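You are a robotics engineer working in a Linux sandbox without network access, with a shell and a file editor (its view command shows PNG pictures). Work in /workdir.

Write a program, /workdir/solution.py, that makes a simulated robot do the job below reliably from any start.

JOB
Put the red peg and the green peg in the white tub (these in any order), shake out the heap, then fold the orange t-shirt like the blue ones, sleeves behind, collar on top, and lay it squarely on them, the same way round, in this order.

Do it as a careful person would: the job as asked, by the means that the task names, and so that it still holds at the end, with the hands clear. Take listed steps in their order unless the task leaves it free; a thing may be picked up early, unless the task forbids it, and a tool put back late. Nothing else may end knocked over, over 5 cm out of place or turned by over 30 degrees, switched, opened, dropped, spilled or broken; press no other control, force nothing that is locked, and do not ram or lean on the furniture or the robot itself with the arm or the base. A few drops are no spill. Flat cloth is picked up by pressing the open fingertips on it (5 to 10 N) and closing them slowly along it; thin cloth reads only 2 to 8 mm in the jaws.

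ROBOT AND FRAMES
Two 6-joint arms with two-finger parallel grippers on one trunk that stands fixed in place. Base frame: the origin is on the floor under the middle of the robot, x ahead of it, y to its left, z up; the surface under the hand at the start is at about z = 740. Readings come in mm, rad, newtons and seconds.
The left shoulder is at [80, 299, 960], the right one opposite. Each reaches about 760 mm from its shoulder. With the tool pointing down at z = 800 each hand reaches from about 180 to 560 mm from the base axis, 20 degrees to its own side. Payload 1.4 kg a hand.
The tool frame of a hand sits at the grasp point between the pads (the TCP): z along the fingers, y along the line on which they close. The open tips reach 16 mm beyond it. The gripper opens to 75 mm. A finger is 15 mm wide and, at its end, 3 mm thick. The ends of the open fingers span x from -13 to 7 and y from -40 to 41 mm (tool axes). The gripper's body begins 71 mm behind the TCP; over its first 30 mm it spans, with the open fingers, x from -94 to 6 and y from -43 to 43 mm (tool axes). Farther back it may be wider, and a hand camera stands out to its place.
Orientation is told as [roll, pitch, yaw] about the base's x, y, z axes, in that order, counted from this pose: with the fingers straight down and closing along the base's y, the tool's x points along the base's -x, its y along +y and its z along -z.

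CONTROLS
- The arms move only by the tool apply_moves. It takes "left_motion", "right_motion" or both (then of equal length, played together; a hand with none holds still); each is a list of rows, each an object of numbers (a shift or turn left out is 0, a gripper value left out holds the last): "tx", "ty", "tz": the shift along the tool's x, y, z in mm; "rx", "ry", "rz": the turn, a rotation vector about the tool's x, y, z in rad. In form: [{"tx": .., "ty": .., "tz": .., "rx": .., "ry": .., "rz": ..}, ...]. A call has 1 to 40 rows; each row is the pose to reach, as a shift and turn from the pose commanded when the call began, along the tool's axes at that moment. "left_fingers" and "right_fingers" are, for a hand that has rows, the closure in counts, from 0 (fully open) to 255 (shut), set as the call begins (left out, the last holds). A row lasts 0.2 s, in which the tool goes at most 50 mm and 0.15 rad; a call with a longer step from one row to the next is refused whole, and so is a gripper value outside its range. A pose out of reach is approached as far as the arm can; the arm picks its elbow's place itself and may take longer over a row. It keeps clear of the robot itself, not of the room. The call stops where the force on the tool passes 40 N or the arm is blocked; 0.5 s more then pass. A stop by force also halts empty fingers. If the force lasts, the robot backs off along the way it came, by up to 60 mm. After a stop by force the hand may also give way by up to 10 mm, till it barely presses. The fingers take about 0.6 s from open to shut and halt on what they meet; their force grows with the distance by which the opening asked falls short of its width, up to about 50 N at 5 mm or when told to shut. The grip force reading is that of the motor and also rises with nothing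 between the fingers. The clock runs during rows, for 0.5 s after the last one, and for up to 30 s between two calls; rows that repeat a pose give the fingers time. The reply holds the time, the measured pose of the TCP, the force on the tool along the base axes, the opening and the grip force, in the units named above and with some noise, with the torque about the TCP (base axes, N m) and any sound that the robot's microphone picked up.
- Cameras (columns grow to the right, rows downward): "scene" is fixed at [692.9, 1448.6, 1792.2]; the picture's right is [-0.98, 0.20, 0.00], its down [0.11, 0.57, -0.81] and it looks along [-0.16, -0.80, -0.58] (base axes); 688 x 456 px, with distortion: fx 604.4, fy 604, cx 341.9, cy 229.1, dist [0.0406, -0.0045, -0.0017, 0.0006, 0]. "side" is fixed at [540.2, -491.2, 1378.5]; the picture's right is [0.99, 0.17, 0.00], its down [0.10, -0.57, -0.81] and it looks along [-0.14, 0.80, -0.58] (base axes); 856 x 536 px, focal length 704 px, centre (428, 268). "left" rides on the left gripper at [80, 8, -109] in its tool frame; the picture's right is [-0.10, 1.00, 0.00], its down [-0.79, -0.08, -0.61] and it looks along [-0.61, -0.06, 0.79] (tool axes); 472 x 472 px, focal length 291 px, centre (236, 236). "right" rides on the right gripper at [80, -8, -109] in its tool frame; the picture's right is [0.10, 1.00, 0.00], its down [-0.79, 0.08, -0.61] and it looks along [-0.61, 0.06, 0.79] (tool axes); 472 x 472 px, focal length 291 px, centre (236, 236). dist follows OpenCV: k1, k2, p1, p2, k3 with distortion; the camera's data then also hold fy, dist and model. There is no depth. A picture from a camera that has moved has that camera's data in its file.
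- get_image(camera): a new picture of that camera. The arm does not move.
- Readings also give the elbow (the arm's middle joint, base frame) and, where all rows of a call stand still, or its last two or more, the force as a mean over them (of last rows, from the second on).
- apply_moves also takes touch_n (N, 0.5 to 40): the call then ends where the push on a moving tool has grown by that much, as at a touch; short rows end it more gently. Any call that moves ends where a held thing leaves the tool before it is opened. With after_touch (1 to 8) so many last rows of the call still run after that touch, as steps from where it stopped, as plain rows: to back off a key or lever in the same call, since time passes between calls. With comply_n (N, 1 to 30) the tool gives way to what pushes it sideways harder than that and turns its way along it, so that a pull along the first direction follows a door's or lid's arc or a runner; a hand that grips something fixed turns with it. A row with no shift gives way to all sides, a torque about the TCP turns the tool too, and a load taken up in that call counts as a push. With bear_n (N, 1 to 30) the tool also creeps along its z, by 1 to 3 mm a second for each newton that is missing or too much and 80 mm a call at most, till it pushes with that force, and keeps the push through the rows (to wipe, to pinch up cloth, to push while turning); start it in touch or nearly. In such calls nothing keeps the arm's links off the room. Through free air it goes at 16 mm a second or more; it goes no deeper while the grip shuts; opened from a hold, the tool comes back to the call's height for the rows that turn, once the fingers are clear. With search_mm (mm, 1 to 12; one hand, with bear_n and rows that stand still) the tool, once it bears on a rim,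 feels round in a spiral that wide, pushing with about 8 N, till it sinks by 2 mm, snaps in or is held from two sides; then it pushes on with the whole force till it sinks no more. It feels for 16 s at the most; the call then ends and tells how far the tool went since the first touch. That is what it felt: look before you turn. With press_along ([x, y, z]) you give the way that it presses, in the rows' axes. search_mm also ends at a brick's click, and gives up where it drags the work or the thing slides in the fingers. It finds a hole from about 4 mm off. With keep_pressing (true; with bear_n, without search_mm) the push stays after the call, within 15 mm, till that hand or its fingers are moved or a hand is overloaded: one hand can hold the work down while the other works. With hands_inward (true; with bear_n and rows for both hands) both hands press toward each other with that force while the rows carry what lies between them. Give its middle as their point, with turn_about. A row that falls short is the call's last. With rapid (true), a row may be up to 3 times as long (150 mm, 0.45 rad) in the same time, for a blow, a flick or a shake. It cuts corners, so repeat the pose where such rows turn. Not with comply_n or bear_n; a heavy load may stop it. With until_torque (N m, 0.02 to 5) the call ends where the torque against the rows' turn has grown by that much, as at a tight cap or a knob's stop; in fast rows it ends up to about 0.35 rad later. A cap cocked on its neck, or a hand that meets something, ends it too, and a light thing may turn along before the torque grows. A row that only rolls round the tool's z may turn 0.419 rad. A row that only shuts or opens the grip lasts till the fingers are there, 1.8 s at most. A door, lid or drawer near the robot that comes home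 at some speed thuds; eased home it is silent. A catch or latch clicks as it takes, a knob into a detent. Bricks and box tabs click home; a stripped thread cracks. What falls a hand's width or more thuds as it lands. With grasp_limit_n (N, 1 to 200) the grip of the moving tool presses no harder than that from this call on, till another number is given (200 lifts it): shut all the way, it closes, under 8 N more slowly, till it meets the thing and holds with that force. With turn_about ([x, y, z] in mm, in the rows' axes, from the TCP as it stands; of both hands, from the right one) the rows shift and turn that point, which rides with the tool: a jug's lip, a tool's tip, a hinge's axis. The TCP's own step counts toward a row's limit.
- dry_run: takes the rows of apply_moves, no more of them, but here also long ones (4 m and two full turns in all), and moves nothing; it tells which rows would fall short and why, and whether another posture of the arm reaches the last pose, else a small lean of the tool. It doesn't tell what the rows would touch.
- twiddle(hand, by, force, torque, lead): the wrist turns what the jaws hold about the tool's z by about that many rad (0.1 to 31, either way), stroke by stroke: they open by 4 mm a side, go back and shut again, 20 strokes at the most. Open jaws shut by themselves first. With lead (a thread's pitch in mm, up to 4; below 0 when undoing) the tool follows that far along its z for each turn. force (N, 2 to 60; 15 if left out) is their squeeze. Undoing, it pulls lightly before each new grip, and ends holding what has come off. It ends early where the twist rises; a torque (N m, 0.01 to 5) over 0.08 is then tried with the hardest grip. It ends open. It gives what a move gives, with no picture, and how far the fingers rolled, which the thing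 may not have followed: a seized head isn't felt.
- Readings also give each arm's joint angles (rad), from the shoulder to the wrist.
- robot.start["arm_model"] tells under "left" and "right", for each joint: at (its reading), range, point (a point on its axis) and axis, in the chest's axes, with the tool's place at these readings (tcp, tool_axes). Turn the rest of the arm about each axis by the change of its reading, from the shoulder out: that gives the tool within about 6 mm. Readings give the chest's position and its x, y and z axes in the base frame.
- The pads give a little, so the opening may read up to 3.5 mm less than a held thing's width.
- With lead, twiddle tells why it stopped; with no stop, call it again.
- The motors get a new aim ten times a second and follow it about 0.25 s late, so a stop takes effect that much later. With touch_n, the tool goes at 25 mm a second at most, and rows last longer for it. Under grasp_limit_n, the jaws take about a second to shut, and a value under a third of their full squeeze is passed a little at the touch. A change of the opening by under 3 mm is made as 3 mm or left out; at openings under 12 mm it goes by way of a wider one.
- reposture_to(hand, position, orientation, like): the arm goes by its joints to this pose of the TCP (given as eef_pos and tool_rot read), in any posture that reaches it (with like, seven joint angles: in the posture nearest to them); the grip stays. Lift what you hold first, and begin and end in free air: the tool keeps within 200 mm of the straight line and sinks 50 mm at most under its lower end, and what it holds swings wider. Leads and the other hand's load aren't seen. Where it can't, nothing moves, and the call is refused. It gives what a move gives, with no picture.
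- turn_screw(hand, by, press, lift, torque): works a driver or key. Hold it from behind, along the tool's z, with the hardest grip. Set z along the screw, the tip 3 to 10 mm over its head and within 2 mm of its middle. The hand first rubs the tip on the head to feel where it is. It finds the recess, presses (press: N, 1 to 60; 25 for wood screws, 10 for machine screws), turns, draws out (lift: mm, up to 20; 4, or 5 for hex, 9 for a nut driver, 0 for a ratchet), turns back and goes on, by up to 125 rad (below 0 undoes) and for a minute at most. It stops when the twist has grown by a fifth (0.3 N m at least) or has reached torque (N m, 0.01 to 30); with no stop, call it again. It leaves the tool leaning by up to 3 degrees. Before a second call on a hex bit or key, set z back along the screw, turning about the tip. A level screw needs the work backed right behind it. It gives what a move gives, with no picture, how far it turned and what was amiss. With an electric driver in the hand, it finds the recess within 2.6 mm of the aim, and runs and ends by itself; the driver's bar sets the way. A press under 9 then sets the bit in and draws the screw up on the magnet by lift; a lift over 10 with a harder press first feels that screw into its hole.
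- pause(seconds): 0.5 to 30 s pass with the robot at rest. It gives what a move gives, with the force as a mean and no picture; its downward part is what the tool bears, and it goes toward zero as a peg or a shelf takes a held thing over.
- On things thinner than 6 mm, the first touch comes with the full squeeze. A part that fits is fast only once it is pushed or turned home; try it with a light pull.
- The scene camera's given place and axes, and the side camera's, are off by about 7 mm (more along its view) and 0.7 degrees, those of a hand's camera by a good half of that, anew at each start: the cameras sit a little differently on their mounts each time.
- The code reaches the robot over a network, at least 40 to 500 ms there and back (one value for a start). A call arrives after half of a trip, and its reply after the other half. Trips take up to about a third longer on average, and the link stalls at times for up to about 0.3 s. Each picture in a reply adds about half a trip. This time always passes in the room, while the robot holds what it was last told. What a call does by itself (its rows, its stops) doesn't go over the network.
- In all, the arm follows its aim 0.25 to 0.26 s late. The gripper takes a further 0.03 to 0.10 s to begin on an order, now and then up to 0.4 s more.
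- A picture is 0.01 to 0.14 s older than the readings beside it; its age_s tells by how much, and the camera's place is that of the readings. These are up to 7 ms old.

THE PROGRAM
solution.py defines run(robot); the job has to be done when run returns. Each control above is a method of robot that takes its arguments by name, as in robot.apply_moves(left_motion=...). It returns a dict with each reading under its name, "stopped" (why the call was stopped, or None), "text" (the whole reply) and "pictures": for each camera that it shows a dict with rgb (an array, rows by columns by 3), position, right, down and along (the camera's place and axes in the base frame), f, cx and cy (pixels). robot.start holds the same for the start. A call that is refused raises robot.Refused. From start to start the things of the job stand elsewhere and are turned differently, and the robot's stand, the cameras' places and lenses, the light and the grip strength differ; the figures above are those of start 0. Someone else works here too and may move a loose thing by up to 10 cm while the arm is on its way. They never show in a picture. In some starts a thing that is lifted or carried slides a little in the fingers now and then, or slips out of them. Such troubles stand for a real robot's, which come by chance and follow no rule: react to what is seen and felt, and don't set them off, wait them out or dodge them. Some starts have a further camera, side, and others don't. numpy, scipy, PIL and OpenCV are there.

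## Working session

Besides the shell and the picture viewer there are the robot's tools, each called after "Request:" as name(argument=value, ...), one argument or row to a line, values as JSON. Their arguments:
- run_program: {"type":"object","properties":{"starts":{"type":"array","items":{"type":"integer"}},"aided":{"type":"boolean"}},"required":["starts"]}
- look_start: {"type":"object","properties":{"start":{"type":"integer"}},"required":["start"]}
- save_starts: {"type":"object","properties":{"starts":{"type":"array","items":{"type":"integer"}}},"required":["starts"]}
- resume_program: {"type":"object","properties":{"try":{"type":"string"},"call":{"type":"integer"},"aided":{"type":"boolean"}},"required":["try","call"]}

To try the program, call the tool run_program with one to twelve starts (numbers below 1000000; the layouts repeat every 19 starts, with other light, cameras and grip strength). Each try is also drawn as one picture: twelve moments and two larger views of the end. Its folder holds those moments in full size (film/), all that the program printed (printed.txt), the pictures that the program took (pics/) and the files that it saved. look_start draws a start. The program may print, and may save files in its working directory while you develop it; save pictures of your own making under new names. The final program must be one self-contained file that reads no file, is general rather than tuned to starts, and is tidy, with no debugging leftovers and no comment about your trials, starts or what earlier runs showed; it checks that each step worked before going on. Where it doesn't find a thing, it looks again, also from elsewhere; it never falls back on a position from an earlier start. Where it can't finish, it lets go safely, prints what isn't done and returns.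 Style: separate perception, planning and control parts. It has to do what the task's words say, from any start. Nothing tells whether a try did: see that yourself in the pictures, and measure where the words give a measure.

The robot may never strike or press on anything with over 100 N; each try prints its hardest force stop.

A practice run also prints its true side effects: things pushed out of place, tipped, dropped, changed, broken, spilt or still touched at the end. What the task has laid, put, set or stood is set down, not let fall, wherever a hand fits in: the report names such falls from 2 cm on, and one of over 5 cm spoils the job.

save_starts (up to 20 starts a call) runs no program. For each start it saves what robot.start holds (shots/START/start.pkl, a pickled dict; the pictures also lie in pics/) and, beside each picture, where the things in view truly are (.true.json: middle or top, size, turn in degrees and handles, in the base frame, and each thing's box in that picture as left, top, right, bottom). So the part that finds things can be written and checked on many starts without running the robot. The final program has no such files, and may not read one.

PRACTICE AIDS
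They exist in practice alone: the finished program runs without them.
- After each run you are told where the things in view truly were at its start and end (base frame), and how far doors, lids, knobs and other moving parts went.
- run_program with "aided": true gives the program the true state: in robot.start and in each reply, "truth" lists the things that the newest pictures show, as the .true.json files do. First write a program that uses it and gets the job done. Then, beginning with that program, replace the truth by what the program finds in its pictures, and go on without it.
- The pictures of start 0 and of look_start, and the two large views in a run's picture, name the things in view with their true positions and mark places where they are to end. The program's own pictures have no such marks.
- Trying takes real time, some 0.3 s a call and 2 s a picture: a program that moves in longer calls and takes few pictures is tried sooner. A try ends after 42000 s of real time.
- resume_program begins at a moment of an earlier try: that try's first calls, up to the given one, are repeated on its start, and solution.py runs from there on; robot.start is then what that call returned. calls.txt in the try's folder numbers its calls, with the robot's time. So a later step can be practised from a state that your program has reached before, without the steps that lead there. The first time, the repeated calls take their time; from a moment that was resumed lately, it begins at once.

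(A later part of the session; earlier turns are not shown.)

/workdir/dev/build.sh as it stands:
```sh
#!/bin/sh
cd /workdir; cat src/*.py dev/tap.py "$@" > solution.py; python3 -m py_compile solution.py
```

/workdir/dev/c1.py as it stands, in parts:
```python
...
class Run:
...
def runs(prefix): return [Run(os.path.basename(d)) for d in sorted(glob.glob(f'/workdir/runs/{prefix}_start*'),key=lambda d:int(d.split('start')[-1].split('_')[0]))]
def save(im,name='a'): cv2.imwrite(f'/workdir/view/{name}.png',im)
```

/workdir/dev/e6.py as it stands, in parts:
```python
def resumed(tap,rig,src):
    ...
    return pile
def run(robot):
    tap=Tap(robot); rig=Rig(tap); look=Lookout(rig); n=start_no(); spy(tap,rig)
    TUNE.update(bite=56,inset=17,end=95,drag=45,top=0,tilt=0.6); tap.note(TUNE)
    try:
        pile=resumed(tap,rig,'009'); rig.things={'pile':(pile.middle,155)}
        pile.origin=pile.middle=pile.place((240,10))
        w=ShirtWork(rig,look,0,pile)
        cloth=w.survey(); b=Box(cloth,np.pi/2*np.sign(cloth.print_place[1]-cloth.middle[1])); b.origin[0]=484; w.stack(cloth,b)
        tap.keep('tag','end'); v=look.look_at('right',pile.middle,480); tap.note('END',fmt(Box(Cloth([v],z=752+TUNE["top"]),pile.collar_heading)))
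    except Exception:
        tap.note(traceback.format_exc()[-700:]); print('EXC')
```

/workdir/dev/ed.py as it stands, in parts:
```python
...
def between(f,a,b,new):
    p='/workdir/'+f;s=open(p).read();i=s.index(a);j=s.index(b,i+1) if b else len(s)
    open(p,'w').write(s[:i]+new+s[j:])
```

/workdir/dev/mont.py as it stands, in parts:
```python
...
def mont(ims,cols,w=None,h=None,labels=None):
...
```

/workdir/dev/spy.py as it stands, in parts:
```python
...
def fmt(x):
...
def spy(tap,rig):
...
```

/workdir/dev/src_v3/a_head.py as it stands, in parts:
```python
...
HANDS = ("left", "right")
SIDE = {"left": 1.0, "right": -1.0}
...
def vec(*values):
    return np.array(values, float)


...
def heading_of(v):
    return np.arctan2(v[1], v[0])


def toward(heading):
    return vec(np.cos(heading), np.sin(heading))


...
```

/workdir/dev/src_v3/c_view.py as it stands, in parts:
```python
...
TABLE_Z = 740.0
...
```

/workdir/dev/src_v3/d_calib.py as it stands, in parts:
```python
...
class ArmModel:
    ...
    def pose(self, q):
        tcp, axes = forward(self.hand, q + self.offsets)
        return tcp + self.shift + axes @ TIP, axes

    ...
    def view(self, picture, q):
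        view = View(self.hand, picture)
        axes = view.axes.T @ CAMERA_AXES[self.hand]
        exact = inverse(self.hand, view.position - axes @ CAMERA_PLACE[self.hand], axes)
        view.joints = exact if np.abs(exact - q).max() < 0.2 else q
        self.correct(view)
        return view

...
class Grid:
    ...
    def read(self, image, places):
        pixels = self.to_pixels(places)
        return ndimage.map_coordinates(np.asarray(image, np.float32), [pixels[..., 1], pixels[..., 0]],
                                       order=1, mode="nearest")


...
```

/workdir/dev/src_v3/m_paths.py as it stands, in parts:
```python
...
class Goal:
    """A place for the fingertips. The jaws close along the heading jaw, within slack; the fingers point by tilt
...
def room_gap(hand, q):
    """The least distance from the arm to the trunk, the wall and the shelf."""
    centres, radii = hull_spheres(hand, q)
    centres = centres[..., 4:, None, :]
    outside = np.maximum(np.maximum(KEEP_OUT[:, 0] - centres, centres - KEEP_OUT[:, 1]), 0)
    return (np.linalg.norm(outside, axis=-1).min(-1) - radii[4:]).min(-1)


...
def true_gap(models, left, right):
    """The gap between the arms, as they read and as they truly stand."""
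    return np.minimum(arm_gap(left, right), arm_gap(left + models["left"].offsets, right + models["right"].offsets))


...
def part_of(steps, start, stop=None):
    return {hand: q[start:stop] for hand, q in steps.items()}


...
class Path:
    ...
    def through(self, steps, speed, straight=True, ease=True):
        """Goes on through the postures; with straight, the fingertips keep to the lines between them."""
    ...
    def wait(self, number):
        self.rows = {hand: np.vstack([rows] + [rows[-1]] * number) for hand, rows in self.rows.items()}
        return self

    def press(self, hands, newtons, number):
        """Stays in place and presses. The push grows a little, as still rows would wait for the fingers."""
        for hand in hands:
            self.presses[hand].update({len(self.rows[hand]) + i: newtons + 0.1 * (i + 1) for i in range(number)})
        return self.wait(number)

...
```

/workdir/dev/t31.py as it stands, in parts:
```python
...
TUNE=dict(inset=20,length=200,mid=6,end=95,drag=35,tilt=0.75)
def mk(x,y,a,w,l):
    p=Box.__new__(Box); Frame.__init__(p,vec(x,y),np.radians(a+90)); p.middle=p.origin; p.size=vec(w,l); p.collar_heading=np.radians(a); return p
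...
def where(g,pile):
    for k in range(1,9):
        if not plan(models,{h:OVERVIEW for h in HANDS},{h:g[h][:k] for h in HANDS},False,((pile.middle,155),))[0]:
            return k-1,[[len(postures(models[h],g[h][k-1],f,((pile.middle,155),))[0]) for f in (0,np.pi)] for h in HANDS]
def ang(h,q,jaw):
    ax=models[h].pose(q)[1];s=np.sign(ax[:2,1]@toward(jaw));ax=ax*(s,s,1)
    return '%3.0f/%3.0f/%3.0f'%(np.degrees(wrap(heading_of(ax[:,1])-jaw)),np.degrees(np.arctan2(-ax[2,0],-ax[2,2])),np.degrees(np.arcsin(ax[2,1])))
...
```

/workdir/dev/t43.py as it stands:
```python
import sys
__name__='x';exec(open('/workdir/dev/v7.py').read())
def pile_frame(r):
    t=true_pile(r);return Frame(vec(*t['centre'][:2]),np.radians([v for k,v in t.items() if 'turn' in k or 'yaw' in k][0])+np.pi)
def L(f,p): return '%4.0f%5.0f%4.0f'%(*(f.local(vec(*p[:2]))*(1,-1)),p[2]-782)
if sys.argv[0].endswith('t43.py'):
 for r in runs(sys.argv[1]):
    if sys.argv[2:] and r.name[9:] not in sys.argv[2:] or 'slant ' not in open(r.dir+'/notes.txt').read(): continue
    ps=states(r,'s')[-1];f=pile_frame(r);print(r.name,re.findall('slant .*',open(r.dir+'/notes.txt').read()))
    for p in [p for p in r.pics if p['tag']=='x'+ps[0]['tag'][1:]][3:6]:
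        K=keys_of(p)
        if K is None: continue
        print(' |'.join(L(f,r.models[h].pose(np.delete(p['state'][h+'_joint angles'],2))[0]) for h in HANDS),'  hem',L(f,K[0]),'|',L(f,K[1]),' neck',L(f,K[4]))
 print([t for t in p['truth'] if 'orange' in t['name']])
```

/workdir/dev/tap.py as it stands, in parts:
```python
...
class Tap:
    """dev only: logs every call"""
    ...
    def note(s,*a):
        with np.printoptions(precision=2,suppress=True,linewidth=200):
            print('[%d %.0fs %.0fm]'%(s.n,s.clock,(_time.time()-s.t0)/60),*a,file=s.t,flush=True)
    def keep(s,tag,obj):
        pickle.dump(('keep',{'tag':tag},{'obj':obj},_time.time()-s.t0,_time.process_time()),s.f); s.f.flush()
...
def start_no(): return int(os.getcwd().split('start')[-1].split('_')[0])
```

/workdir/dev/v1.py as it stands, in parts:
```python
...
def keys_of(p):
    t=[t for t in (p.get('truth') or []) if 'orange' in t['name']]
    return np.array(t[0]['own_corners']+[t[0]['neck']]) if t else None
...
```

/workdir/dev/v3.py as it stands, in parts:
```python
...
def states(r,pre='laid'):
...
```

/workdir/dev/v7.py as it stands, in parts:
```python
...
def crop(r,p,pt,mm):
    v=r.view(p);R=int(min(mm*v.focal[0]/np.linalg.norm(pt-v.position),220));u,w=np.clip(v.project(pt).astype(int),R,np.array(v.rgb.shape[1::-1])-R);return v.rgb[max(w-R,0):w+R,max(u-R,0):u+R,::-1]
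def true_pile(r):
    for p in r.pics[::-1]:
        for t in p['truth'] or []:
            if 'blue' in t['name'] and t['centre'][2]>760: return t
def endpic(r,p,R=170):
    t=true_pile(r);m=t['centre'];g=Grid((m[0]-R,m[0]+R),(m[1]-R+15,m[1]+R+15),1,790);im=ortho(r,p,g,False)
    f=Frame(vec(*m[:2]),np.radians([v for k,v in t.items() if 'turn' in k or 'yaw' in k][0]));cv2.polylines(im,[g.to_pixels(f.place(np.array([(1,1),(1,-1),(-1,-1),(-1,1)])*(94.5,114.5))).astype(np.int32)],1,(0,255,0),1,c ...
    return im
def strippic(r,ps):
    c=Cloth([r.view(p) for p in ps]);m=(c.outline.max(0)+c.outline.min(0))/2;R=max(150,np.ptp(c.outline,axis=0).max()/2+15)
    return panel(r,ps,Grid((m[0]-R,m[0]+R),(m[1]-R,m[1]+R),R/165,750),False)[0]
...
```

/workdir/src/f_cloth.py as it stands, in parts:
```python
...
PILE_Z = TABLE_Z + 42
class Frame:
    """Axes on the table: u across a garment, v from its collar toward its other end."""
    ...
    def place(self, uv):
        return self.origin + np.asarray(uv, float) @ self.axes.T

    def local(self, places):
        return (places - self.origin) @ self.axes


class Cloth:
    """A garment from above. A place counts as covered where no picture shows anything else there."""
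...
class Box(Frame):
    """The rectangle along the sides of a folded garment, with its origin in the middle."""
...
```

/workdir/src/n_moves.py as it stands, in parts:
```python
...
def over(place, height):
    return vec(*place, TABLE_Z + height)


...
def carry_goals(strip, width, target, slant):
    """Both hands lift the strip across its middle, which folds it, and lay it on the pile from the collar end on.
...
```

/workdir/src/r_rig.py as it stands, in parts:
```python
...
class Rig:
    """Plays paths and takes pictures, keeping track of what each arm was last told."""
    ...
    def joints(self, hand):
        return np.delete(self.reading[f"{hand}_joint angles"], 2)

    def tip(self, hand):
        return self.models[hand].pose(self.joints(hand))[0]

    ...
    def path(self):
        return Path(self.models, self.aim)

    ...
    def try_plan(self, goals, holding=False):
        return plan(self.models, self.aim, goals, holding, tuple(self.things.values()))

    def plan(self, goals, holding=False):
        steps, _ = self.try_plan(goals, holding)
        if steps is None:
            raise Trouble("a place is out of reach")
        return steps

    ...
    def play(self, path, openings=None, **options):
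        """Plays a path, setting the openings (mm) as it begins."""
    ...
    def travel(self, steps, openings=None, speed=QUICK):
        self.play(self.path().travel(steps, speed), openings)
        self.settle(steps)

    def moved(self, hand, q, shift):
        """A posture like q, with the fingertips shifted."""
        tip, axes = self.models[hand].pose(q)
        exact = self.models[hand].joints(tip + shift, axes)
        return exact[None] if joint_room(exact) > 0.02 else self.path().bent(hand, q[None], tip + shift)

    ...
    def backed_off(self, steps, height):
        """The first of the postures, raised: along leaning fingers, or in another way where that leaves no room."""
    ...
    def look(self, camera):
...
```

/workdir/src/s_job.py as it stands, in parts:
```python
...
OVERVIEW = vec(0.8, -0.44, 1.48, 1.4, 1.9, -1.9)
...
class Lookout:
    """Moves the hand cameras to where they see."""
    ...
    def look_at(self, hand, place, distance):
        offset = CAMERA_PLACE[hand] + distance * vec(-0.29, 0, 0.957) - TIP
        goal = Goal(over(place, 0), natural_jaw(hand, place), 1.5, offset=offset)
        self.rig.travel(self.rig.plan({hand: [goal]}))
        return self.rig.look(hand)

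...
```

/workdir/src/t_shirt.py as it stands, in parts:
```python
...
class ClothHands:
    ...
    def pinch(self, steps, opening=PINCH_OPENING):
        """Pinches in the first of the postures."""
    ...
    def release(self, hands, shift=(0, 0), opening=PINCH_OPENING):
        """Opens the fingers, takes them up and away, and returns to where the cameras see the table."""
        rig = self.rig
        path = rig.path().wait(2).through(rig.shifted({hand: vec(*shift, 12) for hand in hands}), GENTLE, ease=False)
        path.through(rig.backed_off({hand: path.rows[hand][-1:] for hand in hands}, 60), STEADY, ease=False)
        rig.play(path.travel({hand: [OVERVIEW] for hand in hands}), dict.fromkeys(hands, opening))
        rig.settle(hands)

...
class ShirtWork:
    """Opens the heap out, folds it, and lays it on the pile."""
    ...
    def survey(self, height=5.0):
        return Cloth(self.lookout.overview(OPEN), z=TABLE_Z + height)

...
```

View /workdir/view/a.png

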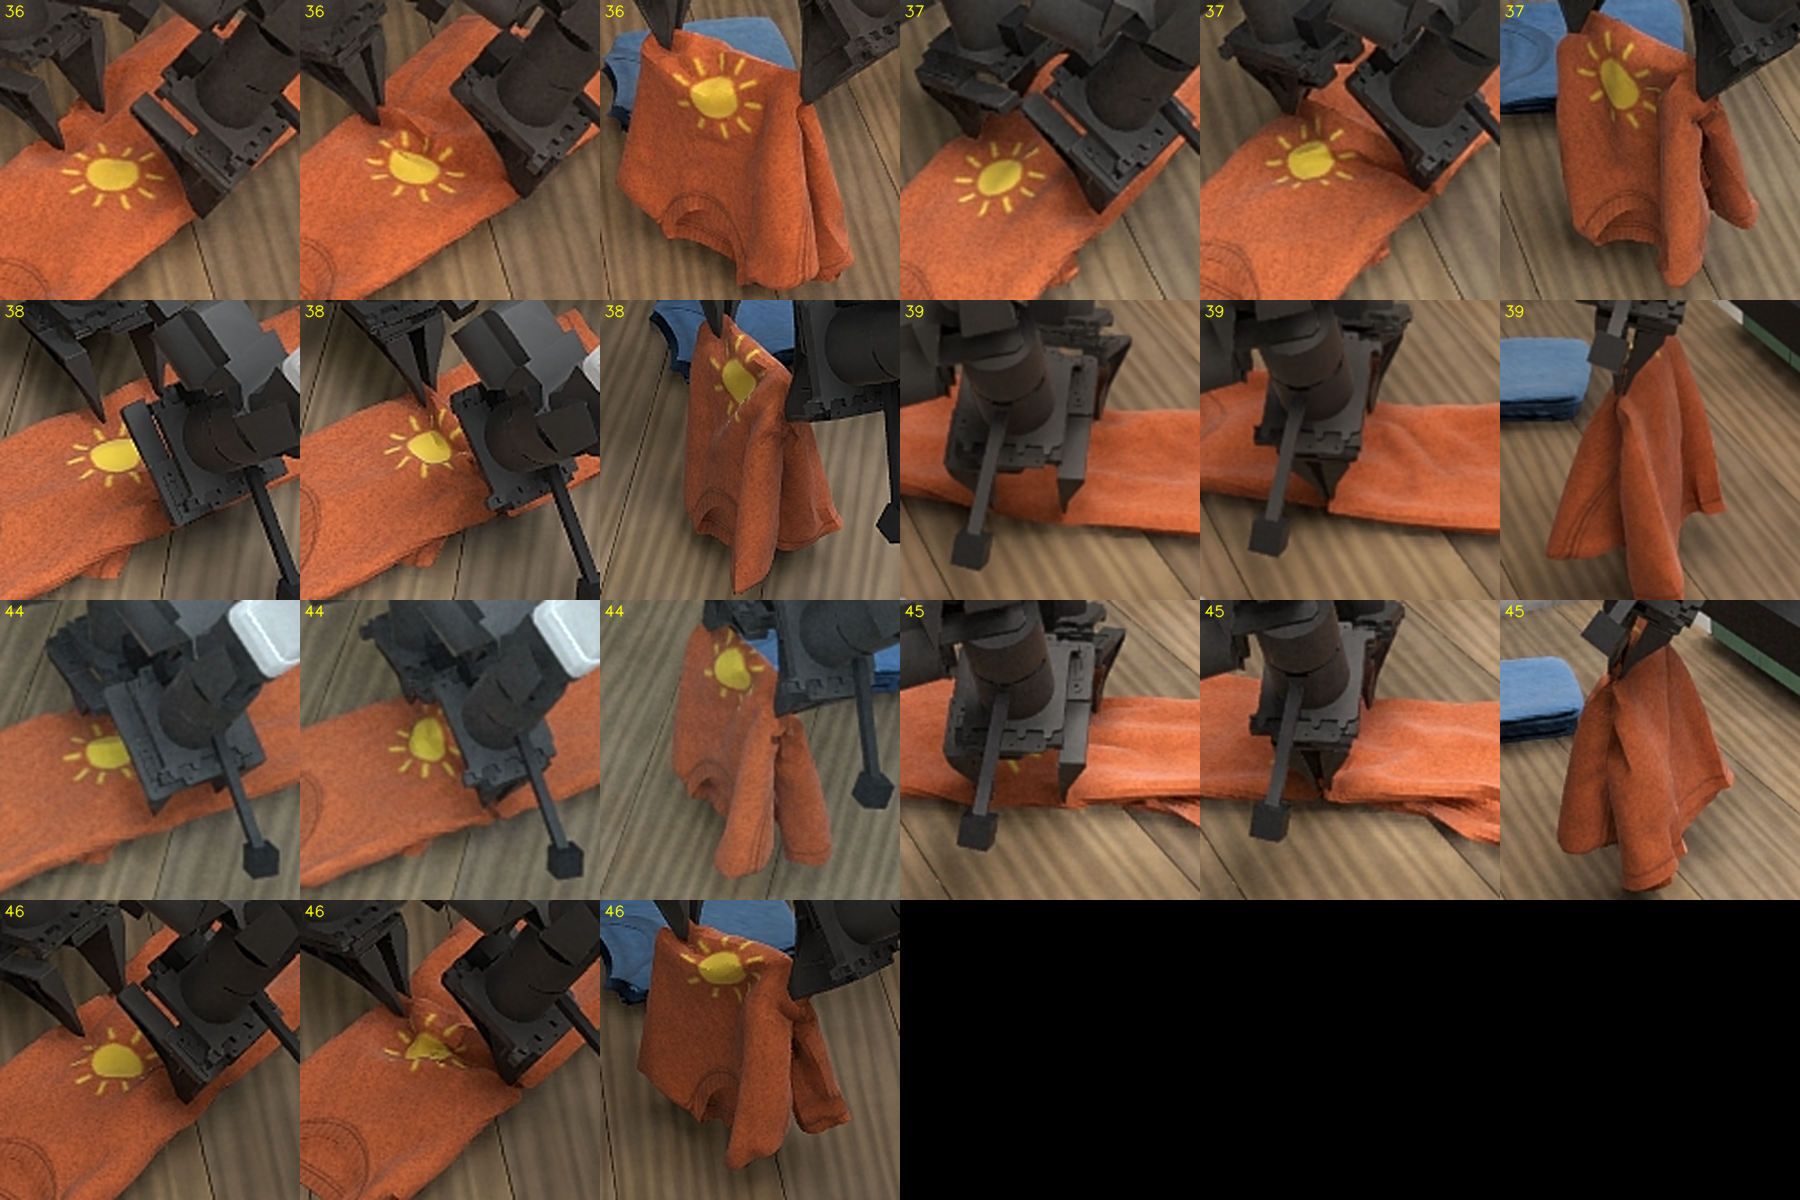

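```bash
cd /workdir && python3 - <<'E'
s=open('dev/e6.py').read();open('dev/res.py','w').write(s[:s.index('def run(')])
E
cat > dev/e7.py <<'E'
def pile_goals(target,half,track):
    return {hand:[Goal(over(target.place((side*half,-f)),PILE_Z-TABLE_Z+h),target.collar_heading,0.6,tilt,1.25,lean=0.15+0.4*side) for f,h,tilt in track] for hand,side in SIDE.items()}
def run(robot):
    tap=Tap(robot); rig=Rig(tap); look=Lookout(rig); n=start_no(); spy(tap,rig)
    TUNE.update(inset=25); tap.note(TUNE)
    try:
        pile=resumed(tap,rig,'016'); rig.things={'pile':(pile.middle,155)}
        w=ShirtWork(rig,look,0,pile); T=Frame(pile.place((0,-10)),pile.angle)
        b=Box(w.survey(11),np.radians(-38))
        for width in b.size[0]+vec(0,5,10,15):
            g=part_of(carry_goals(b,width,T,0),0,2); half=width/2-TUNE['inset']
            g2=pile_goals(T,half,[(-90,235,0.5),(-40,225,0.5),(-5,205,0.5),(-15,160,0.5),(-35,105,0.5),(-75,55,0.5),(-97,22,0.6)])
            st,_=rig.try_plan({h:g[h]+g2[h] for h in HANDS})
            if st: break
        tap.note('half',half,st['left'][2:7])
        def show(*a):
            rig.look('side'); t=[t for t in tap.truth if 'orange' in t['name']][0]
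            tap.note(*a,*[(*(T.local(vec(*p[:2]))*(1,-1)).round().astype(int).tolist(),round(p[2]-782)) for p in [rig.tip('left'),rig.tip('right')]+t['own_corners'][:2]+[t['neck']]])
        w.hands.pinch(st,56); rig.play(rig.path().through(part_of(st,1,2),130))
        for trial in range(2):
            rig.play(rig.path().through(part_of(st,2,3),150)); show('hang')
            p=rig.path(); idx=[(3,4,5,6),(4,5,6)][trial]
            p.rows={h:np.vstack([p.rows[h],st[h][list(idx)]]) for h in HANDS}; t0=tap.clock
            rig.play(p); show('swung',trial,tap.clock-t0)
            rig.play(rig.path().through(part_of(st,7),110)); show('laid')
        w.hands.release(HANDS,-12*toward(pile.collar_heading),28)
        tap.keep('tag','end'); v=look.look_at('right',pile.middle,480); tap.note('END',fmt(Box(Cloth([v],z=792),pile.collar_heading)))
    except Exception:
        tap.note(traceback.format_exc()[-700:]); print('EXC')
E
cat > /tmp/q.py <<'E'
__name__='x';exec(open('/workdir/dev/t31.py').read());exec(open('/workdir/dev/e7.py').read())
models=Run('016_start39').models;pile=mk(488,-391,-25,177,210);T=Frame(pile.place((0,-10)),pile.angle)
for half in (57,60):
  for f in (10,-5,-20):
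    g=part_of(carry_goals(mk(479,41,-38,164,435),2*half+40,T,0),0,2);g2=pile_goals(T,half,[(-90,235,0.5),(-40,225,0.5),(f,205,0.5),(f-10,160,0.5),(-35,105,0.5),(-75,55,0.5),(-97,22,0.6)])
    g={h:g[h]+g2[h] for h in HANDS};st,c=plan(models,{h:OVERVIEW for h in HANDS},g,False,((pile.middle,155),))
    print(half,f,where(g,pile) if not st else [[ang(h,q,pile.collar_heading) for q in st[h][2:]] for h in HANDS]+[st['left'][2:,2]])
E
python3 /tmp/q.py
```

```text
19
57 10 (4, [[0, 0], [597, 682]])
57 -5 [[' 11/ 45/ 43', ' 23/ 45/ 57', ' -0/ 22/ 86', ' 11/ 30/ 72', ' 11/ 30/ 57', '  0/ 30/ 43', '  0/ 30/ 34'], ['-11/ -7/ 29', '  0/ -8/ 29', '  0/ -7/ 29', '  0/-15/ 29', '  0/-15/ 29', '  0/-15/ 29', '  0/-15/ 34'], array([0.61, 0.54, 0.49, 0.56, 0.59, 0.58, 0.58])]
57 -20 [[' 11/ 45/ 43', ' 23/ 45/ 57', ' 11/ 30/ 72', ' 23/ 45/ 57', ' 11/ 30/ 57', '  0/ 30/ 43', '  0/ 30/ 34'], ['-11/ -7/ 29', '  0/ -8/ 29', '  0/ -7/ 29', '  0/ -7/ 29', '  0/-15/ 29', '  0/-15/ 29', '  0/-15/ 34'], array([0.61, 0.54, 0.51, 0.63, 0.59, 0.58, 0.58])]
60 10 (4, [[0, 0], [605, 681]])
60 -5 [[' 11/ 38/ 43', ' 23/ 45/ 57', '  0/ 23/ 86', '  0/ 22/ 72', ' 11/ 30/ 57', '  0/ 30/ 43', '  0/ 30/ 34'], ['-11/ -8/ 29', '  0/ -7/ 29', '  0/ -8/ 29', '  0/-15/ 29', '  0/-15/ 29', '  0/-15/ 29', '  0/-15/ 34'], array([0.46, 0.57, 0.53, 0.49, 0.62, 0.61, 0.61])]
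60 -20 [[' 11/ 38/ 43', ' 23/ 45/ 57', ' 11/ 30/ 72', ' 23/ 38/ 57', ' 11/ 30/ 57', '  0/ 30/ 43', '  0/ 30/ 34'], ['-11/ -8/ 29', '  0/ -7/ 29', '  0/ -8/ 29', '  0/-15/ 29', '  0/-15/ 29', '  0/-15/ 29', '  0/-15/ 34'], array([0.46, 0.57, 0.55, 0.56, 0.62, 0.61, 0.61])]
```

```bash
cd /workdir && cat > /tmp/p.py <<'E'
import sys;sys.path.insert(0,'/workdir/dev');from ed import *
sub('dev/e7.py','[(-90,235,0.5),(-40,225,0.5),(-5,205,0.5),(-15,160,0.5),(-35,105,0.5),(-75,55,0.5),(-97,22,0.6)]','[(-8,205,1.0),(-35,105,0.9),(-75,55,0.75),(-97,22,0.6)]',
"st['left'][2:7])","st['left'][2:],st['right'][2:])")
between('dev/e7.py',"        for trial in","        w.hands.release","""        def at(f,h): return {k:rig.moved(k,st[k][2],vec(*(f+8)*toward(T.collar_heading),h-205)) for k in HANDS}
        for trial,tr in enumerate(([(-110,225),(-55,220),(-8,205),(-14,160)],[(-100,225),(-8,205),(-14,160)],[(-150,225),(-80,220),(-8,200)])):
            rig.play(rig.path().through(at(*tr[0]),150)); show('hang')
            p=rig.path()
            p.rows={h:np.vstack([p.rows[h]]+[at(*k)[h] for k in tr[1:]]+[st[h][3]]) for h in HANDS}; t0=tap.clock
            tap.note('gap',true_gap(rig.models,p.rows['left'],p.rows['right']))
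            rig.play(p); show('swung',trial,tap.clock-t0)
            rig.play(rig.path().through(part_of(st,4),110)); show('laid')
""")
E
python3 /tmp/p.py; cat > /tmp/q.py <<'E'
__name__='x';exec(open('/workdir/dev/t31.py').read());exec(open('/workdir/dev/e7.py').read())
models=Run('016_start39').models;pile=mk(488,-391,-25,177,210);T=Frame(pile.place((0,-10)),pile.angle)
for half in (57,60):
    g=part_of(carry_goals(mk(479,41,-38,164,435),2*half+40,T,0),0,2);g2=pile_goals(T,half,[(-8,205,1.0),(-35,105,0.9),(-75,55,0.75),(-97,22,0.6)])
    g={h:g[h]+g2[h] for h in HANDS};st,c=plan(models,{h:OVERVIEW for h in HANDS},g,False,((pile.middle,155),))
    print(half,where(g,pile) if not st else [[ang(h,q,pile.collar_heading) for q in st[h][2:]] for h in HANDS]+[st['left'][2:,2]])
    for f in (-50,-100,-150):
        q={h:models[h].joints(models[h].pose(st[h][2])[0]+vec(*(f+8)*toward(T.collar_heading),20),models[h].pose(st[h][2])[1]) for h in HANDS}
        print(q,true_gap(models,*q.values()),[room_gap(h,q[h]) for h in HANDS])
E
python3 /tmp/q.py;  dev/build.sh dev/spy.py dev/res.py dev/e7.py; grep -n "" runs/016_start39/calls.txt | sed -n 96,104p | cut -c1-100
```

```text
19
57 [['  0/ 45/ 86', '  0/ 45/ 66', '  0/ 45/ 43', '  0/ 45/ 34'], ['-11/ -8/ 43', '  0/ -7/ 37', '  0/ -8/ 43', '  0/ -8/ 34'], array([0.6 , 0.77, 0.65, 0.63])]
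{'left': array([ 1.  ,  1.04,  1.05, -0.48,  1.35, -1.61]), 'right': array([-0.11, -0.15,  2.05,  0.51,  1.82, -1.18])} 16.013378431230677 [100.47007281990332, 173.54593743743885]
{'left': array([ 1.05,  0.86,  1.39, -0.65,  1.41, -1.6 ]), 'right': array([-0.04, -0.33,  2.19,  0.57,  1.86, -1.13])} 16.40567251765303 [78.26315745942483, 142.0759383323833]
{'left': array([ 1.11,  0.72,  1.65, -0.77,  1.46, -1.6 ]), 'right': array([ 0.06, -0.52,  2.29,  0.68,  1.92, -1.05])} 16.82927728549241 [61.732115448260004, 112.33509713927208]
60 [['  0/ 38/ 86', '  0/ 37/ 66', '  0/ 45/ 43', '  0/ 45/ 34'], ['-11/-15/ 43', '  0/-15/ 37', '  0/-15/ 43', '  0/-15/ 34'], array([0.6 , 0.74, 0.68, 0.66])]
{'left': array([ 1.04,  1.04,  1.04, -0.47,  1.52, -1.61]), 'right': array([-0.2 , -0.21,  2.11,  0.46,  1.63, -1.25])} 17.5895989389099 [91.33670968003673, 165.84400796881994]
{'left': array([ 1.09,  0.87,  1.38, -0.63,  1.58, -1.6 ]), 'right': array([-0.14, -0.41,  2.24,  0.52,  1.67, -1.22])} 17.98201213002679 [71.74570790578315, 137.70879348785462]
{'left': array([ 1.15,  0.73,  1.63, -0.75,  1.64, -1.6 ]), 'right': array([-0.06, -0.61,  2.34,  0.63,  1.73, -1.16])} 18.403125654727162 [60.40957634190703, 108.94683595127944]
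96:96 172.1 s get_image
97:97 177.0 s apply_moves
98:98 177.3 s get_image
99:99 178.8 s apply_moves
100:100 179.0 s get_image
101:101 179.3 s get_image
102:102 183.8 s apply_moves
103:103 184.0 s get_image
104:104 185.9 s apply_moves
```

Request:
resume_program(
  try="016_start39",
  call=101,
  aided=true,
)

```text
start 39: the program ran to its end; ended at 222 s after 29 calls; force stops 0; side effects: none; picture: runs/017_start39/film.png
truly, at the start (base frame, mm): red peg middle [465.0, 284.0, 748.0], turned -111.0 degrees; peg tub top [515.0, 426.0, 744.0], turned -75.0 degrees; green peg middle [572.0, 292.0, 748.0], turned -123.0 degrees; orange t-shirt middle [598.0, -9.0, 769.0], its own corners (two of the hem, then the upper outer ends) [[635.0, -25.0, 741.0], [584.0, -28.0, 741.0], [483.0, -28.0, 741.0], [639.0, 50.0, 741.0]], the middle of its top edge [576.0, -17.0, 789.0], 20% lying open; white tub middle [515.0, 426.0, 763.0], turned -75.0 degrees
truly, at the end (base frame, mm): red peg middle [511.0, 449.0, 752.0], turned -159.0 degrees; peg tub top [519.0, 433.0, 744.0], turned -70.0 degrees; green peg middle [525.0, 419.0, 752.0], turned -160.0 degrees; orange t-shirt middle [476.0, -391.0, 796.0], its own corners (two of the hem, then the upper outer ends) [[514.0, -304.0, 782.0], [467.0, -445.0, 783.0], [528.0, -435.0, 783.0], [551.0, -408.0, 783.0]], the middle of its top edge [572.0, -434.0, 783.0], 29% lying open; folded blue t-shirt middle [499.0, -391.0, 771.0], turned -112.0 degrees; folded blue t-shirt middle [505.0, -398.0, 750.0], turned -115.0 degrees
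```

```bash
cd /workdir && d=$(ls -d runs/*_start39 | tail -1); tail -n +2 $d/notes.txt | grep -v '^ \[' | cut -c1-200; cat > dev/v9.py <<'E'
import sys
__name__='x';exec(open('/workdir/dev/v7.py').read())
r=Run(sys.argv[1]);ims=[];m=true_pile(r)['centre']
for p in r.pics[4:]:
    if p['cam']=='side': ims.append(crop(r,p,vec(m[0]+20,m[1]+10,max(800,p['state']['right_eef_pos'][2]-100)),175))
    if p['tag']=='end' and p['cam']=='right': ims.append(endpic(r,p))
save(mont(ims,int(sys.argv[2]),290,290,['']*len(ims)))
E
python3 dev/v9.py $(basename $d) 5
```

```text
[5 183s 0m] S1 Cloth(691 sun) (0.48, 769.0)
[5 183s 0m] half 57.30287251810077 [[ 1.    1.32  0.56 -0.28  1.49 -1.61]
[7 191s 1m]   pinched ('l', [510, 89], 'jaw', -33, 'w', 7.6) ('r', [439, 0], 'jaw', 142, 'w', 7.8)
[10 197s 2m] hang (59, -109, 215) (-58, -113, 221) (97, -73, 3) (-65, -128, 31) (-8, -76, 37)
[10 197s 2m] gap [14.23 13.83 13.52 13.61 10.9 ]
[12 199s 2m] swung 0 2.0999999999999943 (55, -39, 89) (-59, -44, 100) (95, -34, -23) (-59, -31, 1) (-11, 76, 2)
[14 201s 3m] laid (55, -94, 30) (-59, -95, 22) (95, -34, -23) (-59, -31, 1) (-9, 74, 1)
[16 204s 4m] hang (57, -101, 208) (-58, -105, 221) (97, -64, -4) (-67, -104, 30) (-18, -58, 36)
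[16 204s 4m] gap [14.16 13.52 13.61 10.9 ]
[18 206s 4m] swung 1 1.8000000000000114 (58, -41, 83) (-57, -40, 99) (93, -14, -24) (-48, -26, 1) (-6, 86, 2)
[20 208s 5m] laid (54, -96, 32) (-58, -98, 22) (93, -12, -25) (-48, -26, 1) (-3, 76, 1)
[22 210s 5m] hang (59, -151, 210) (-56, -151, 221) (93, -122, -6) (-61, -147, 28) (-10, -108, 37)
[22 210s 5m] gap [14.56 14.01 13.52 10.9 ]
[24 212s 6m] swung 2 1.8999999999999773 (52, -35, 113) (-61, -39, 105) (90, -23, 0) (-58, -6, 1) (-6, 90, 2)
[26 214s 6m] laid (54, -93, 35) (-57, -96, 23) (90, -23, 0) (-58, -6, 1) (-3, 83, 1)
[29 221s 7m] END Box([ 482. -390.] [215. 198.] -22 over 12 fill 0.89)
```

View /workdir/view/a.png

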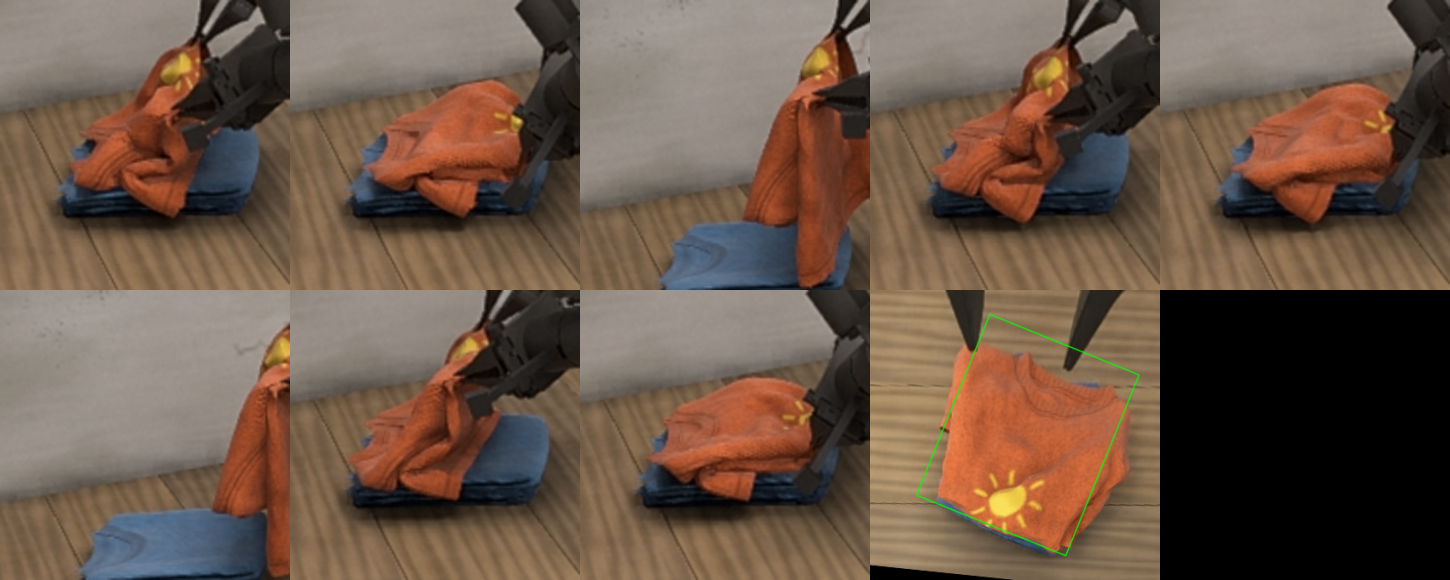

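```bash
cd /workdir && cat > dev/t44.py <<'E'
import sys
__name__='x';exec(open('/workdir/dev/t43.py').read())
for r in runs(sys.argv[1]):
    N=open(r.dir+'/notes.txt').read()
    if 'slant ' not in N: continue
    hd=float(re.findall(r'stack Box.*\] (-?\d+) over',N)[0])
    ps=states(r,'s')[-1];X=[p for p in r.pics if p['tag']=='x'+ps[0]['tag'][1:]]
    c=Cloth([r.view(p) for p in ps],z=751);b=Box(c,np.radians(hd));K=keys_of(ps[0]);uv=b.local(c.places)
    W=[(uv[abs(uv[:,1]-v)<8,0].max().round(),uv[abs(uv[:,1]-v)<8,0].min().round()) for v in (-165,0,190)]
    I=lambda a:' '.join('%4.0f'%x for x in np.ravel(a))
    print(r.name[9:],'near='+'RL'[hd>0],'edges',I(W),' hem',I(b.local(K[:2,:2])),' sl',I(b.local(K[2:4,:2])[:,0]),'neck',I(b.local(K[4,:2])),'sun',I(b.local(c.print_place)),'pinch',I([b.local(r.models[h].pose(np.delete(X[0]['state'][h+'_joint angles'],2))[0][:2]) for h in HANDS]))
    p=X[2];T=[r.models[h].pose(np.delete(p['state'][h+'_joint angles'],2))[0] for h in HANDS];f=Frame(np.mean(T,0)[:2],heading_of(T[0]-T[1]));K=keys_of(p)
    print('      hang',*[I([*f.local(k[:2]),np.mean(T,0)[2]-k[2]])+' |' for k in K])
E
python3 dev/t44.py 016; cat > dev/t45.py <<'E'
__name__='x';exec(open('/workdir/dev/t31.py').read())
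pile=mk(465,-370,0,174,212);S={h:OVERVIEW for h in HANDS}
M=[Run('009_start%d'%n).models for n in range(24,28)]
for hd,y in ((-38,40),(-20,20),(0,0),(20,-20),(38,-40),(38,-80)):
  o=[]
  for x in (400,440,475):
    for m in M[:3]:
      for sep in range(50,150,10):
        g=carry_goals(mk(x,y,hd,164,430),sep+40,pile,0)
        st=plan(m,S,part_of(g,0,1))[0]
        if st: break
      o.append(sep)
    models=m;o.append([ang(h,st[h][0],np.radians(hd)) for h in HANDS])
  print(hd,y,*o)
E
python3 dev/t45.py
```

```text
36 near=L edges   65  -91   80  -92  105  -87  hem   75  218  -38  199  sl   36  -58 neck    6 -201 sun   -5  -43 pinch   75    7  -71    4
      hang   87    8  202 |  -92   11  185 |  -19   18  144 |   10   15  175 |  -19  -23  195 |
37 near=L edges   87  -70   87  -84   86  -92  hem   60  201   -6  202  sl   94  -18 neck    5 -205 sun  -18  -46 pinch   68    6  -67    7
      hang   62   28  178 |  -30   15  189 |   35   23  145 |   -1  -11  148 |    7  -29  190 |
38 near=L edges   79  -68   75  -78   79  -81  hem   28  210  -18  218  sl   85  -49 neck   -7 -208 sun  -12  -33 pinch   60    7  -63    5
      hang   36    5  188 |  -49   20  199 |    7   26  158 |  -30  -16  134 |   21  -32  192 |
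39 near=R edges   76  -86   82  -79   79  -81  hem   19  224  -45  197  sl   19  -78 neck   -8 -203 sun   -2  -31 pinch   64    5  -61    5
      hang   65    0  217 |  -58   -3  196 |  -10  -15  153 |   -7   11  162 |  -14  -42  190 |
42 near=R edges   73  -79   82  -77   72  -88  hem  -13  201  -55  200  sl   32  -88 neck    7 -212 sun    8  -33 pinch   63    6  -63    8
      hang   67   13  201 |  -54   17  180 |   20  -19  135 |  -31    0  161 |  -10  -33  195 |
44 near=L edges   84  -66   81  -78   91  -92  hem   50  209  -30  216  sl   92  -36 neck   10 -205 sun   -9  -36 pinch   65    5  -66    5
      hang   68   13  199 |  -64    3  215 |   42    9  145 |    1   -5  151 |   -0  -23  183 |
45 near=R edges   79  -80   82  -80   93  -82  hem   40  218  -50  201  sl   44  -88 neck   11 -209 sun   22  -34 pinch   65    6  -62    8
      hang   68    0  206 |  -64   31  184 |    9   -4  152 |  -39   15  152 |    8  -24  189 |
46 near=L edges   80  -74   77  -78   89  -87  hem   73  208  -37  198  sl   53  -45 neck    8 -204 sun   -7  -32 pinch   59    6  -61    5
      hang   46   19  184 |  -68   16  188 |   -7   21  156 |  -14    3  136 |    7  -26  181 |
19
-38 40 50 50 50 ['  0/ 30/  0', '  0/-37/ -0'] 50 50 50 ['  0/ 30/  0', '  0/-37/  0'] 50 50 60 ['  6/ 38/  0', '  0/-38/ -0']
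-20 20 50 50 50 ['  0/ 30/ -0', '  0/-37/ -0'] 50 50 50 ['  0/ 30/  0', ' -0/-37/ -0'] 50 50 50 ['  0/ 30/ -0', ' -0/-38/  0']
0 0 50 50 50 [' -6/ 38/  0', '  6/-30/  0'] 50 50 50 [' -6/ 38/  0', '  6/-30/ -0'] 50 50 50 [' -6/ 38/  0', '  0/-30/  0']
20 -20 50 50 50 ['  0/ 30/ -0', '  0/-37/ -0'] 50 50 50 ['  0/ 30/ -0', '  0/-37/ -0'] 50 50 50 ['  0/ 30/ -0', '  0/-38/ -0']
38 -40 50 50 50 ['  0/ 38/  0', '  0/-38/ -0'] 50 50 50 ['  0/ 38/  0', '  0/-38/  0'] 50 60 60 ['  0/ 37/  0', ' -6/-30/  0']
38 -80 50 50 50 ['  0/ 38/ -0', '  0/-38/ -0'] 50 50 50 ['  0/ 37/  0', '  0/-38/ -0'] 50 60 60 ['  0/ 37/  0', ' -6/-30/  0']
```

```bash
cd /workdir && cat > /tmp/p.py <<'E'
import sys;sys.path.insert(0,'/workdir/dev');from ed import *
sub('dev/e7.py','inset=25','inset=44','[(-8,205,1.0),(-35,105,0.9)','[(-18,215,1.0),(-35,105,0.9)',"(f+8)","(f+18)","h-205","h-215")
between('dev/e7.py',"        for trial,tr in","    except Exc","""        def rows(tr,last=()):
            p=rig.path(); p.rows={h:np.vstack([p.rows[h]]+[at(*k)[h] for k in tr]+[st[h][i] for i in last]) for h in HANDS}; t0=tap.clock
            rig.play(p); return '%.2f'%(tap.clock-t0-0.2*len(tr)-0.2*len(last))
        rig.play(rig.path().through(at(-75,250),150).wait(3)); show('hang')
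        d=rows([(-45,250),(-22,250),(-45,250),(-75,250),(-45,250),(-22,250)])
        for k in range(4): show('free',d,tap.clock)
        rig.play(rig.path().through(at(-75,245),150).wait(5))
        show('swung',rows([(-45,245),(-22,245),(-45,245),(-75,245),(-45,240),(-20,230),(-24,160)],[3]))
        rig.play(rig.path().through(part_of(st,4),110)); show('laid')
        w.hands.release(HANDS,-12*toward(pile.collar_heading),28)
        def end():
            tap.keep('tag','end'); v=look.look_at('right',pile.middle,480); show('END',fmt(Box(Cloth([v],z=792),pile.collar_heading)))
        end()
        s2=rig.plan({'right':[Goal(over(T.place(uv),PILE_Z-TABLE_Z+6),T.angle,0.1) for uv in ((0,-35),(0,-70))]})
        down=part_of(s2,0,1); p=rig.path().travel(rig.backed_off(down,75)).through(rig.backed_off(down,30),150,ease=False).through(down,55,ease=False).press(down,4,2)
        n0=len(p.rows['right']); p.through(part_of(s2,1),50); p.presses['right'].update({i:4 for i in range(n0,len(p.rows['right']))})
        rig.play(p,{'right':75}); show('dragged'); w.hands.release(['right'],(0,0),75); end()
""")
E
python3 /tmp/p.py; dev/build.sh dev/spy.py dev/res.py dev/e7.py
```

```text
(no output)
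```

Request:
resume_program(
  try="016_start39",
  call=101,
  aided=true,
)

```text
start 39: the program ran to its end; ended at 230 s after 30 calls; force stops 0; side effects: none; picture: runs/018_start39/film.png
truly, at the start (base frame, mm): red peg middle [465.0, 284.0, 748.0], turned -111.0 degrees; peg tub top [515.0, 426.0, 744.0], turned -75.0 degrees; green peg middle [572.0, 292.0, 748.0], turned -123.0 degrees; orange t-shirt middle [598.0, -9.0, 769.0], its own corners (two of the hem, then the upper outer ends) [[635.0, -25.0, 741.0], [584.0, -28.0, 741.0], [483.0, -28.0, 741.0], [639.0, 50.0, 741.0]], the middle of its top edge [576.0, -17.0, 789.0], 20% lying open; white tub middle [515.0, 426.0, 763.0], turned -75.0 degrees
truly, at the end (base frame, mm): red peg middle [511.0, 449.0, 752.0], turned -159.0 degrees; peg tub top [519.0, 433.0, 744.0], turned -70.0 degrees; green peg middle [525.0, 419.0, 752.0], turned -160.0 degrees; orange t-shirt middle [465.0, -393.0, 799.0], its own corners (two of the hem, then the upper outer ends) [[539.0, -361.0, 783.0], [478.0, -483.0, 779.0], [500.0, -448.0, 790.0], [486.0, -415.0, 800.0]], the middle of its top edge [550.0, -447.0, 784.0], 27% lying open; folded blue t-shirt middle [500.0, -391.0, 771.0], turned -112.0 degrees; folded blue t-shirt middle [505.0, -398.0, 750.0], turned -115.0 degrees
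```

```bash
cd /workdir && d=$(ls -d runs/*_start39 | tail -1); tail -n +2 $d/notes.txt | grep -v '^ \[' | cut -c1-200; sed -i 's/r.pics\[4:\]/r.pics[2:]/' dev/v9.py; python3 dev/v9.py $(basename $d) 6
```

```text
[5 183s 0m] S1 Cloth(686 sun) (0.48, 769.0)
[5 183s 0m] half 38.21739215275842 [[ 0.97  1.32  0.53 -0.23  1.72  1.53]
[7 191s 1m]   pinched ('l', [498, 74], 'jaw', 147, 'w', 6.7) ('r', [450, 14], 'jaw', 147, 'w', 6.7)
[10 197s 3m] hang (39, -74, 243) (-38, -76, 247) (58, -34, 22) (-73, -84, 60) (-19, -36, 70)
[12 200s 4m] free 1.20 199.8 (40, -22, 250) (-40, -26, 246) (56, -30, 27) (-62, -65, 60) (-4, -11, 71)
[13 200s 4m] free 1.20 199.8 (40, -22, 250) (-40, -26, 246) (48, 23, 30) (-76, -11, 60) (-8, 22, 74)
[14 200s 4m] free 1.20 199.8 (40, -22, 250) (-40, -26, 246) (51, -9, 27) (-68, -47, 59) (-6, 1, 71)
[15 200s 4m] free 1.20 199.8 (40, -22, 250) (-40, -26, 246) (49, 8, 28) (-72, -30, 58) (-8, 13, 73)
[18 206s 5m] swung 1.20 (33, -38, 107) (-37, -41, 104) (49, 24, 1) (-87, 18, -3) (-22, 48, 1)
[20 208s 6m] laid (38, -94, 32) (-36, -94, 25) (50, 23, 1) (-87, 19, -3) (-22, 48, 1)
[24 217s 7m] END Box([ 460. -397.] [219. 183.] -24 over 14 fill 0.88) (456, -427, 417) (-26, -154, 266) (49, 22, 1) (-87, 18, -3) (-22, 48, 1)
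[26 222s 8m] dragged (456, -427, 417) (1, 63, 3) (50, 23, 1) (-88, 20, -3) (-24, 66, 3)
[30 230s 8m] END Box([ 469. -401.] [214. 201.] -28 over 15 fill 0.88) (456, -427, 417) (-24, -151, 267) (49, 24, 1) (-88, 20, -3) (-25, 70, 2)
```

View /workdir/view/a.png

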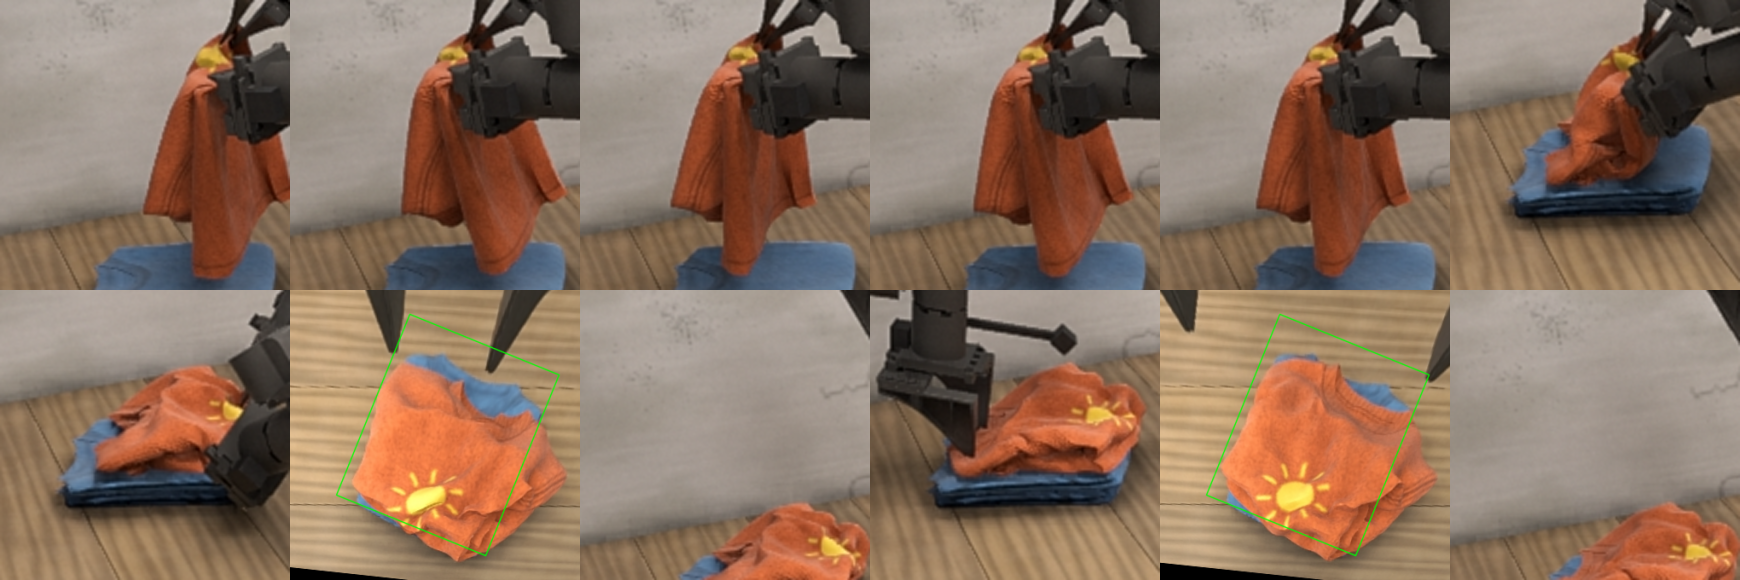

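```bash
cd /workdir; cat > dev/e8.py <<'E'
def run(robot):
    tap=Tap(robot); rig=Rig(tap); look=Lookout(rig); n=start_no(); spy(tap,rig)
    TUNE.update(inset=24,mid=10); tap.note(TUNE)
    try:
        pile=resumed(tap,rig,'016'); rig.things={'pile':(pile.middle,155)}
        w=ShirtWork(rig,look,0,pile); c=w.survey(11)
        b=T=Box(c,np.radians(38)*np.sign(c.print_place[1]-c.middle[1])); half=b.size[0]/2-TUNE['inset']
        def show(*a):
            rig.look('side'); t=[t for t in tap.truth if 'orange' in t['name']][0]
            tap.note(*a,*[(*(T.local(vec(*p[:2]))*(1,-1)).round().astype(int).tolist(),round(p[2]-740)) for p in [rig.tip('left'),rig.tip('right')]+t['own_corners'][:2]+[t['neck']]])
        track=[(TUNE['mid'],1,0),(-25,100,0),(-60,168,0),(0,150,0.25),(70,90,0.5),(120,45,0.5),(140,24,0.5)]
        g={h:[Goal(over(b.place((s*half,v)),z),b.collar_heading,0.1 if z<5 else 0.4,t,0.5*(z>5),lean=0.4*s) for v,z,t in track] for h,s in SIDE.items()}
        st=rig.plan(g)
        w.hands.pinch(st,56)
        for a,e in ((1,3),(3,4),(4,5),(5,7)): rig.play(rig.path().through(part_of(st,a,e),130)); show(e)
        w.hands.release(HANDS,-12*toward(b.collar_heading),28)
        show('END',fmt(Box(w.survey(15),b.collar_heading)))
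    except Exception:
        tap.note(traceback.format_exc()[-700:]); print('EXC')
E
cat > dev/v9.py <<'E'
import sys
__name__='x';exec(open('/workdir/dev/v7.py').read())
ims=[]
for n in sys.argv[2:]:
  r=Run(n)
  for i,p in enumerate(r.pics):
    t=[t for t in p['truth'] or [] if 'orange' in t['name']]
    if p['cam']=='side' and t and p['tag']: ims.append(crop(r,p,vec(*t[0]['centre']),160))
    if p['tag']=='end' and p['cam']=='right': ims.append(endpic(r,p))
    if re.match(r's\d',p['tag'] or '') and p['cam']=='right' and p['tag']!='s1': ims.append(strippic(r,r.pics[i-1:i+1]))
save(mont(ims,int(sys.argv[1]),290,290,['']*len(ims)))
E
cat > dev/l.sh <<'E'
cd /workdir; d=$(ls -d runs/*_start$1 | tail -1); tail -n +2 $d/notes.txt | grep -v '^ \[' | cut -c1-200; python3 dev/v9.py ${2:-6} $(basename $d)
E
chmod +x dev/l.sh; dev/build.sh dev/spy.py dev/res.py dev/e8.py
```

```text
(no output)
```

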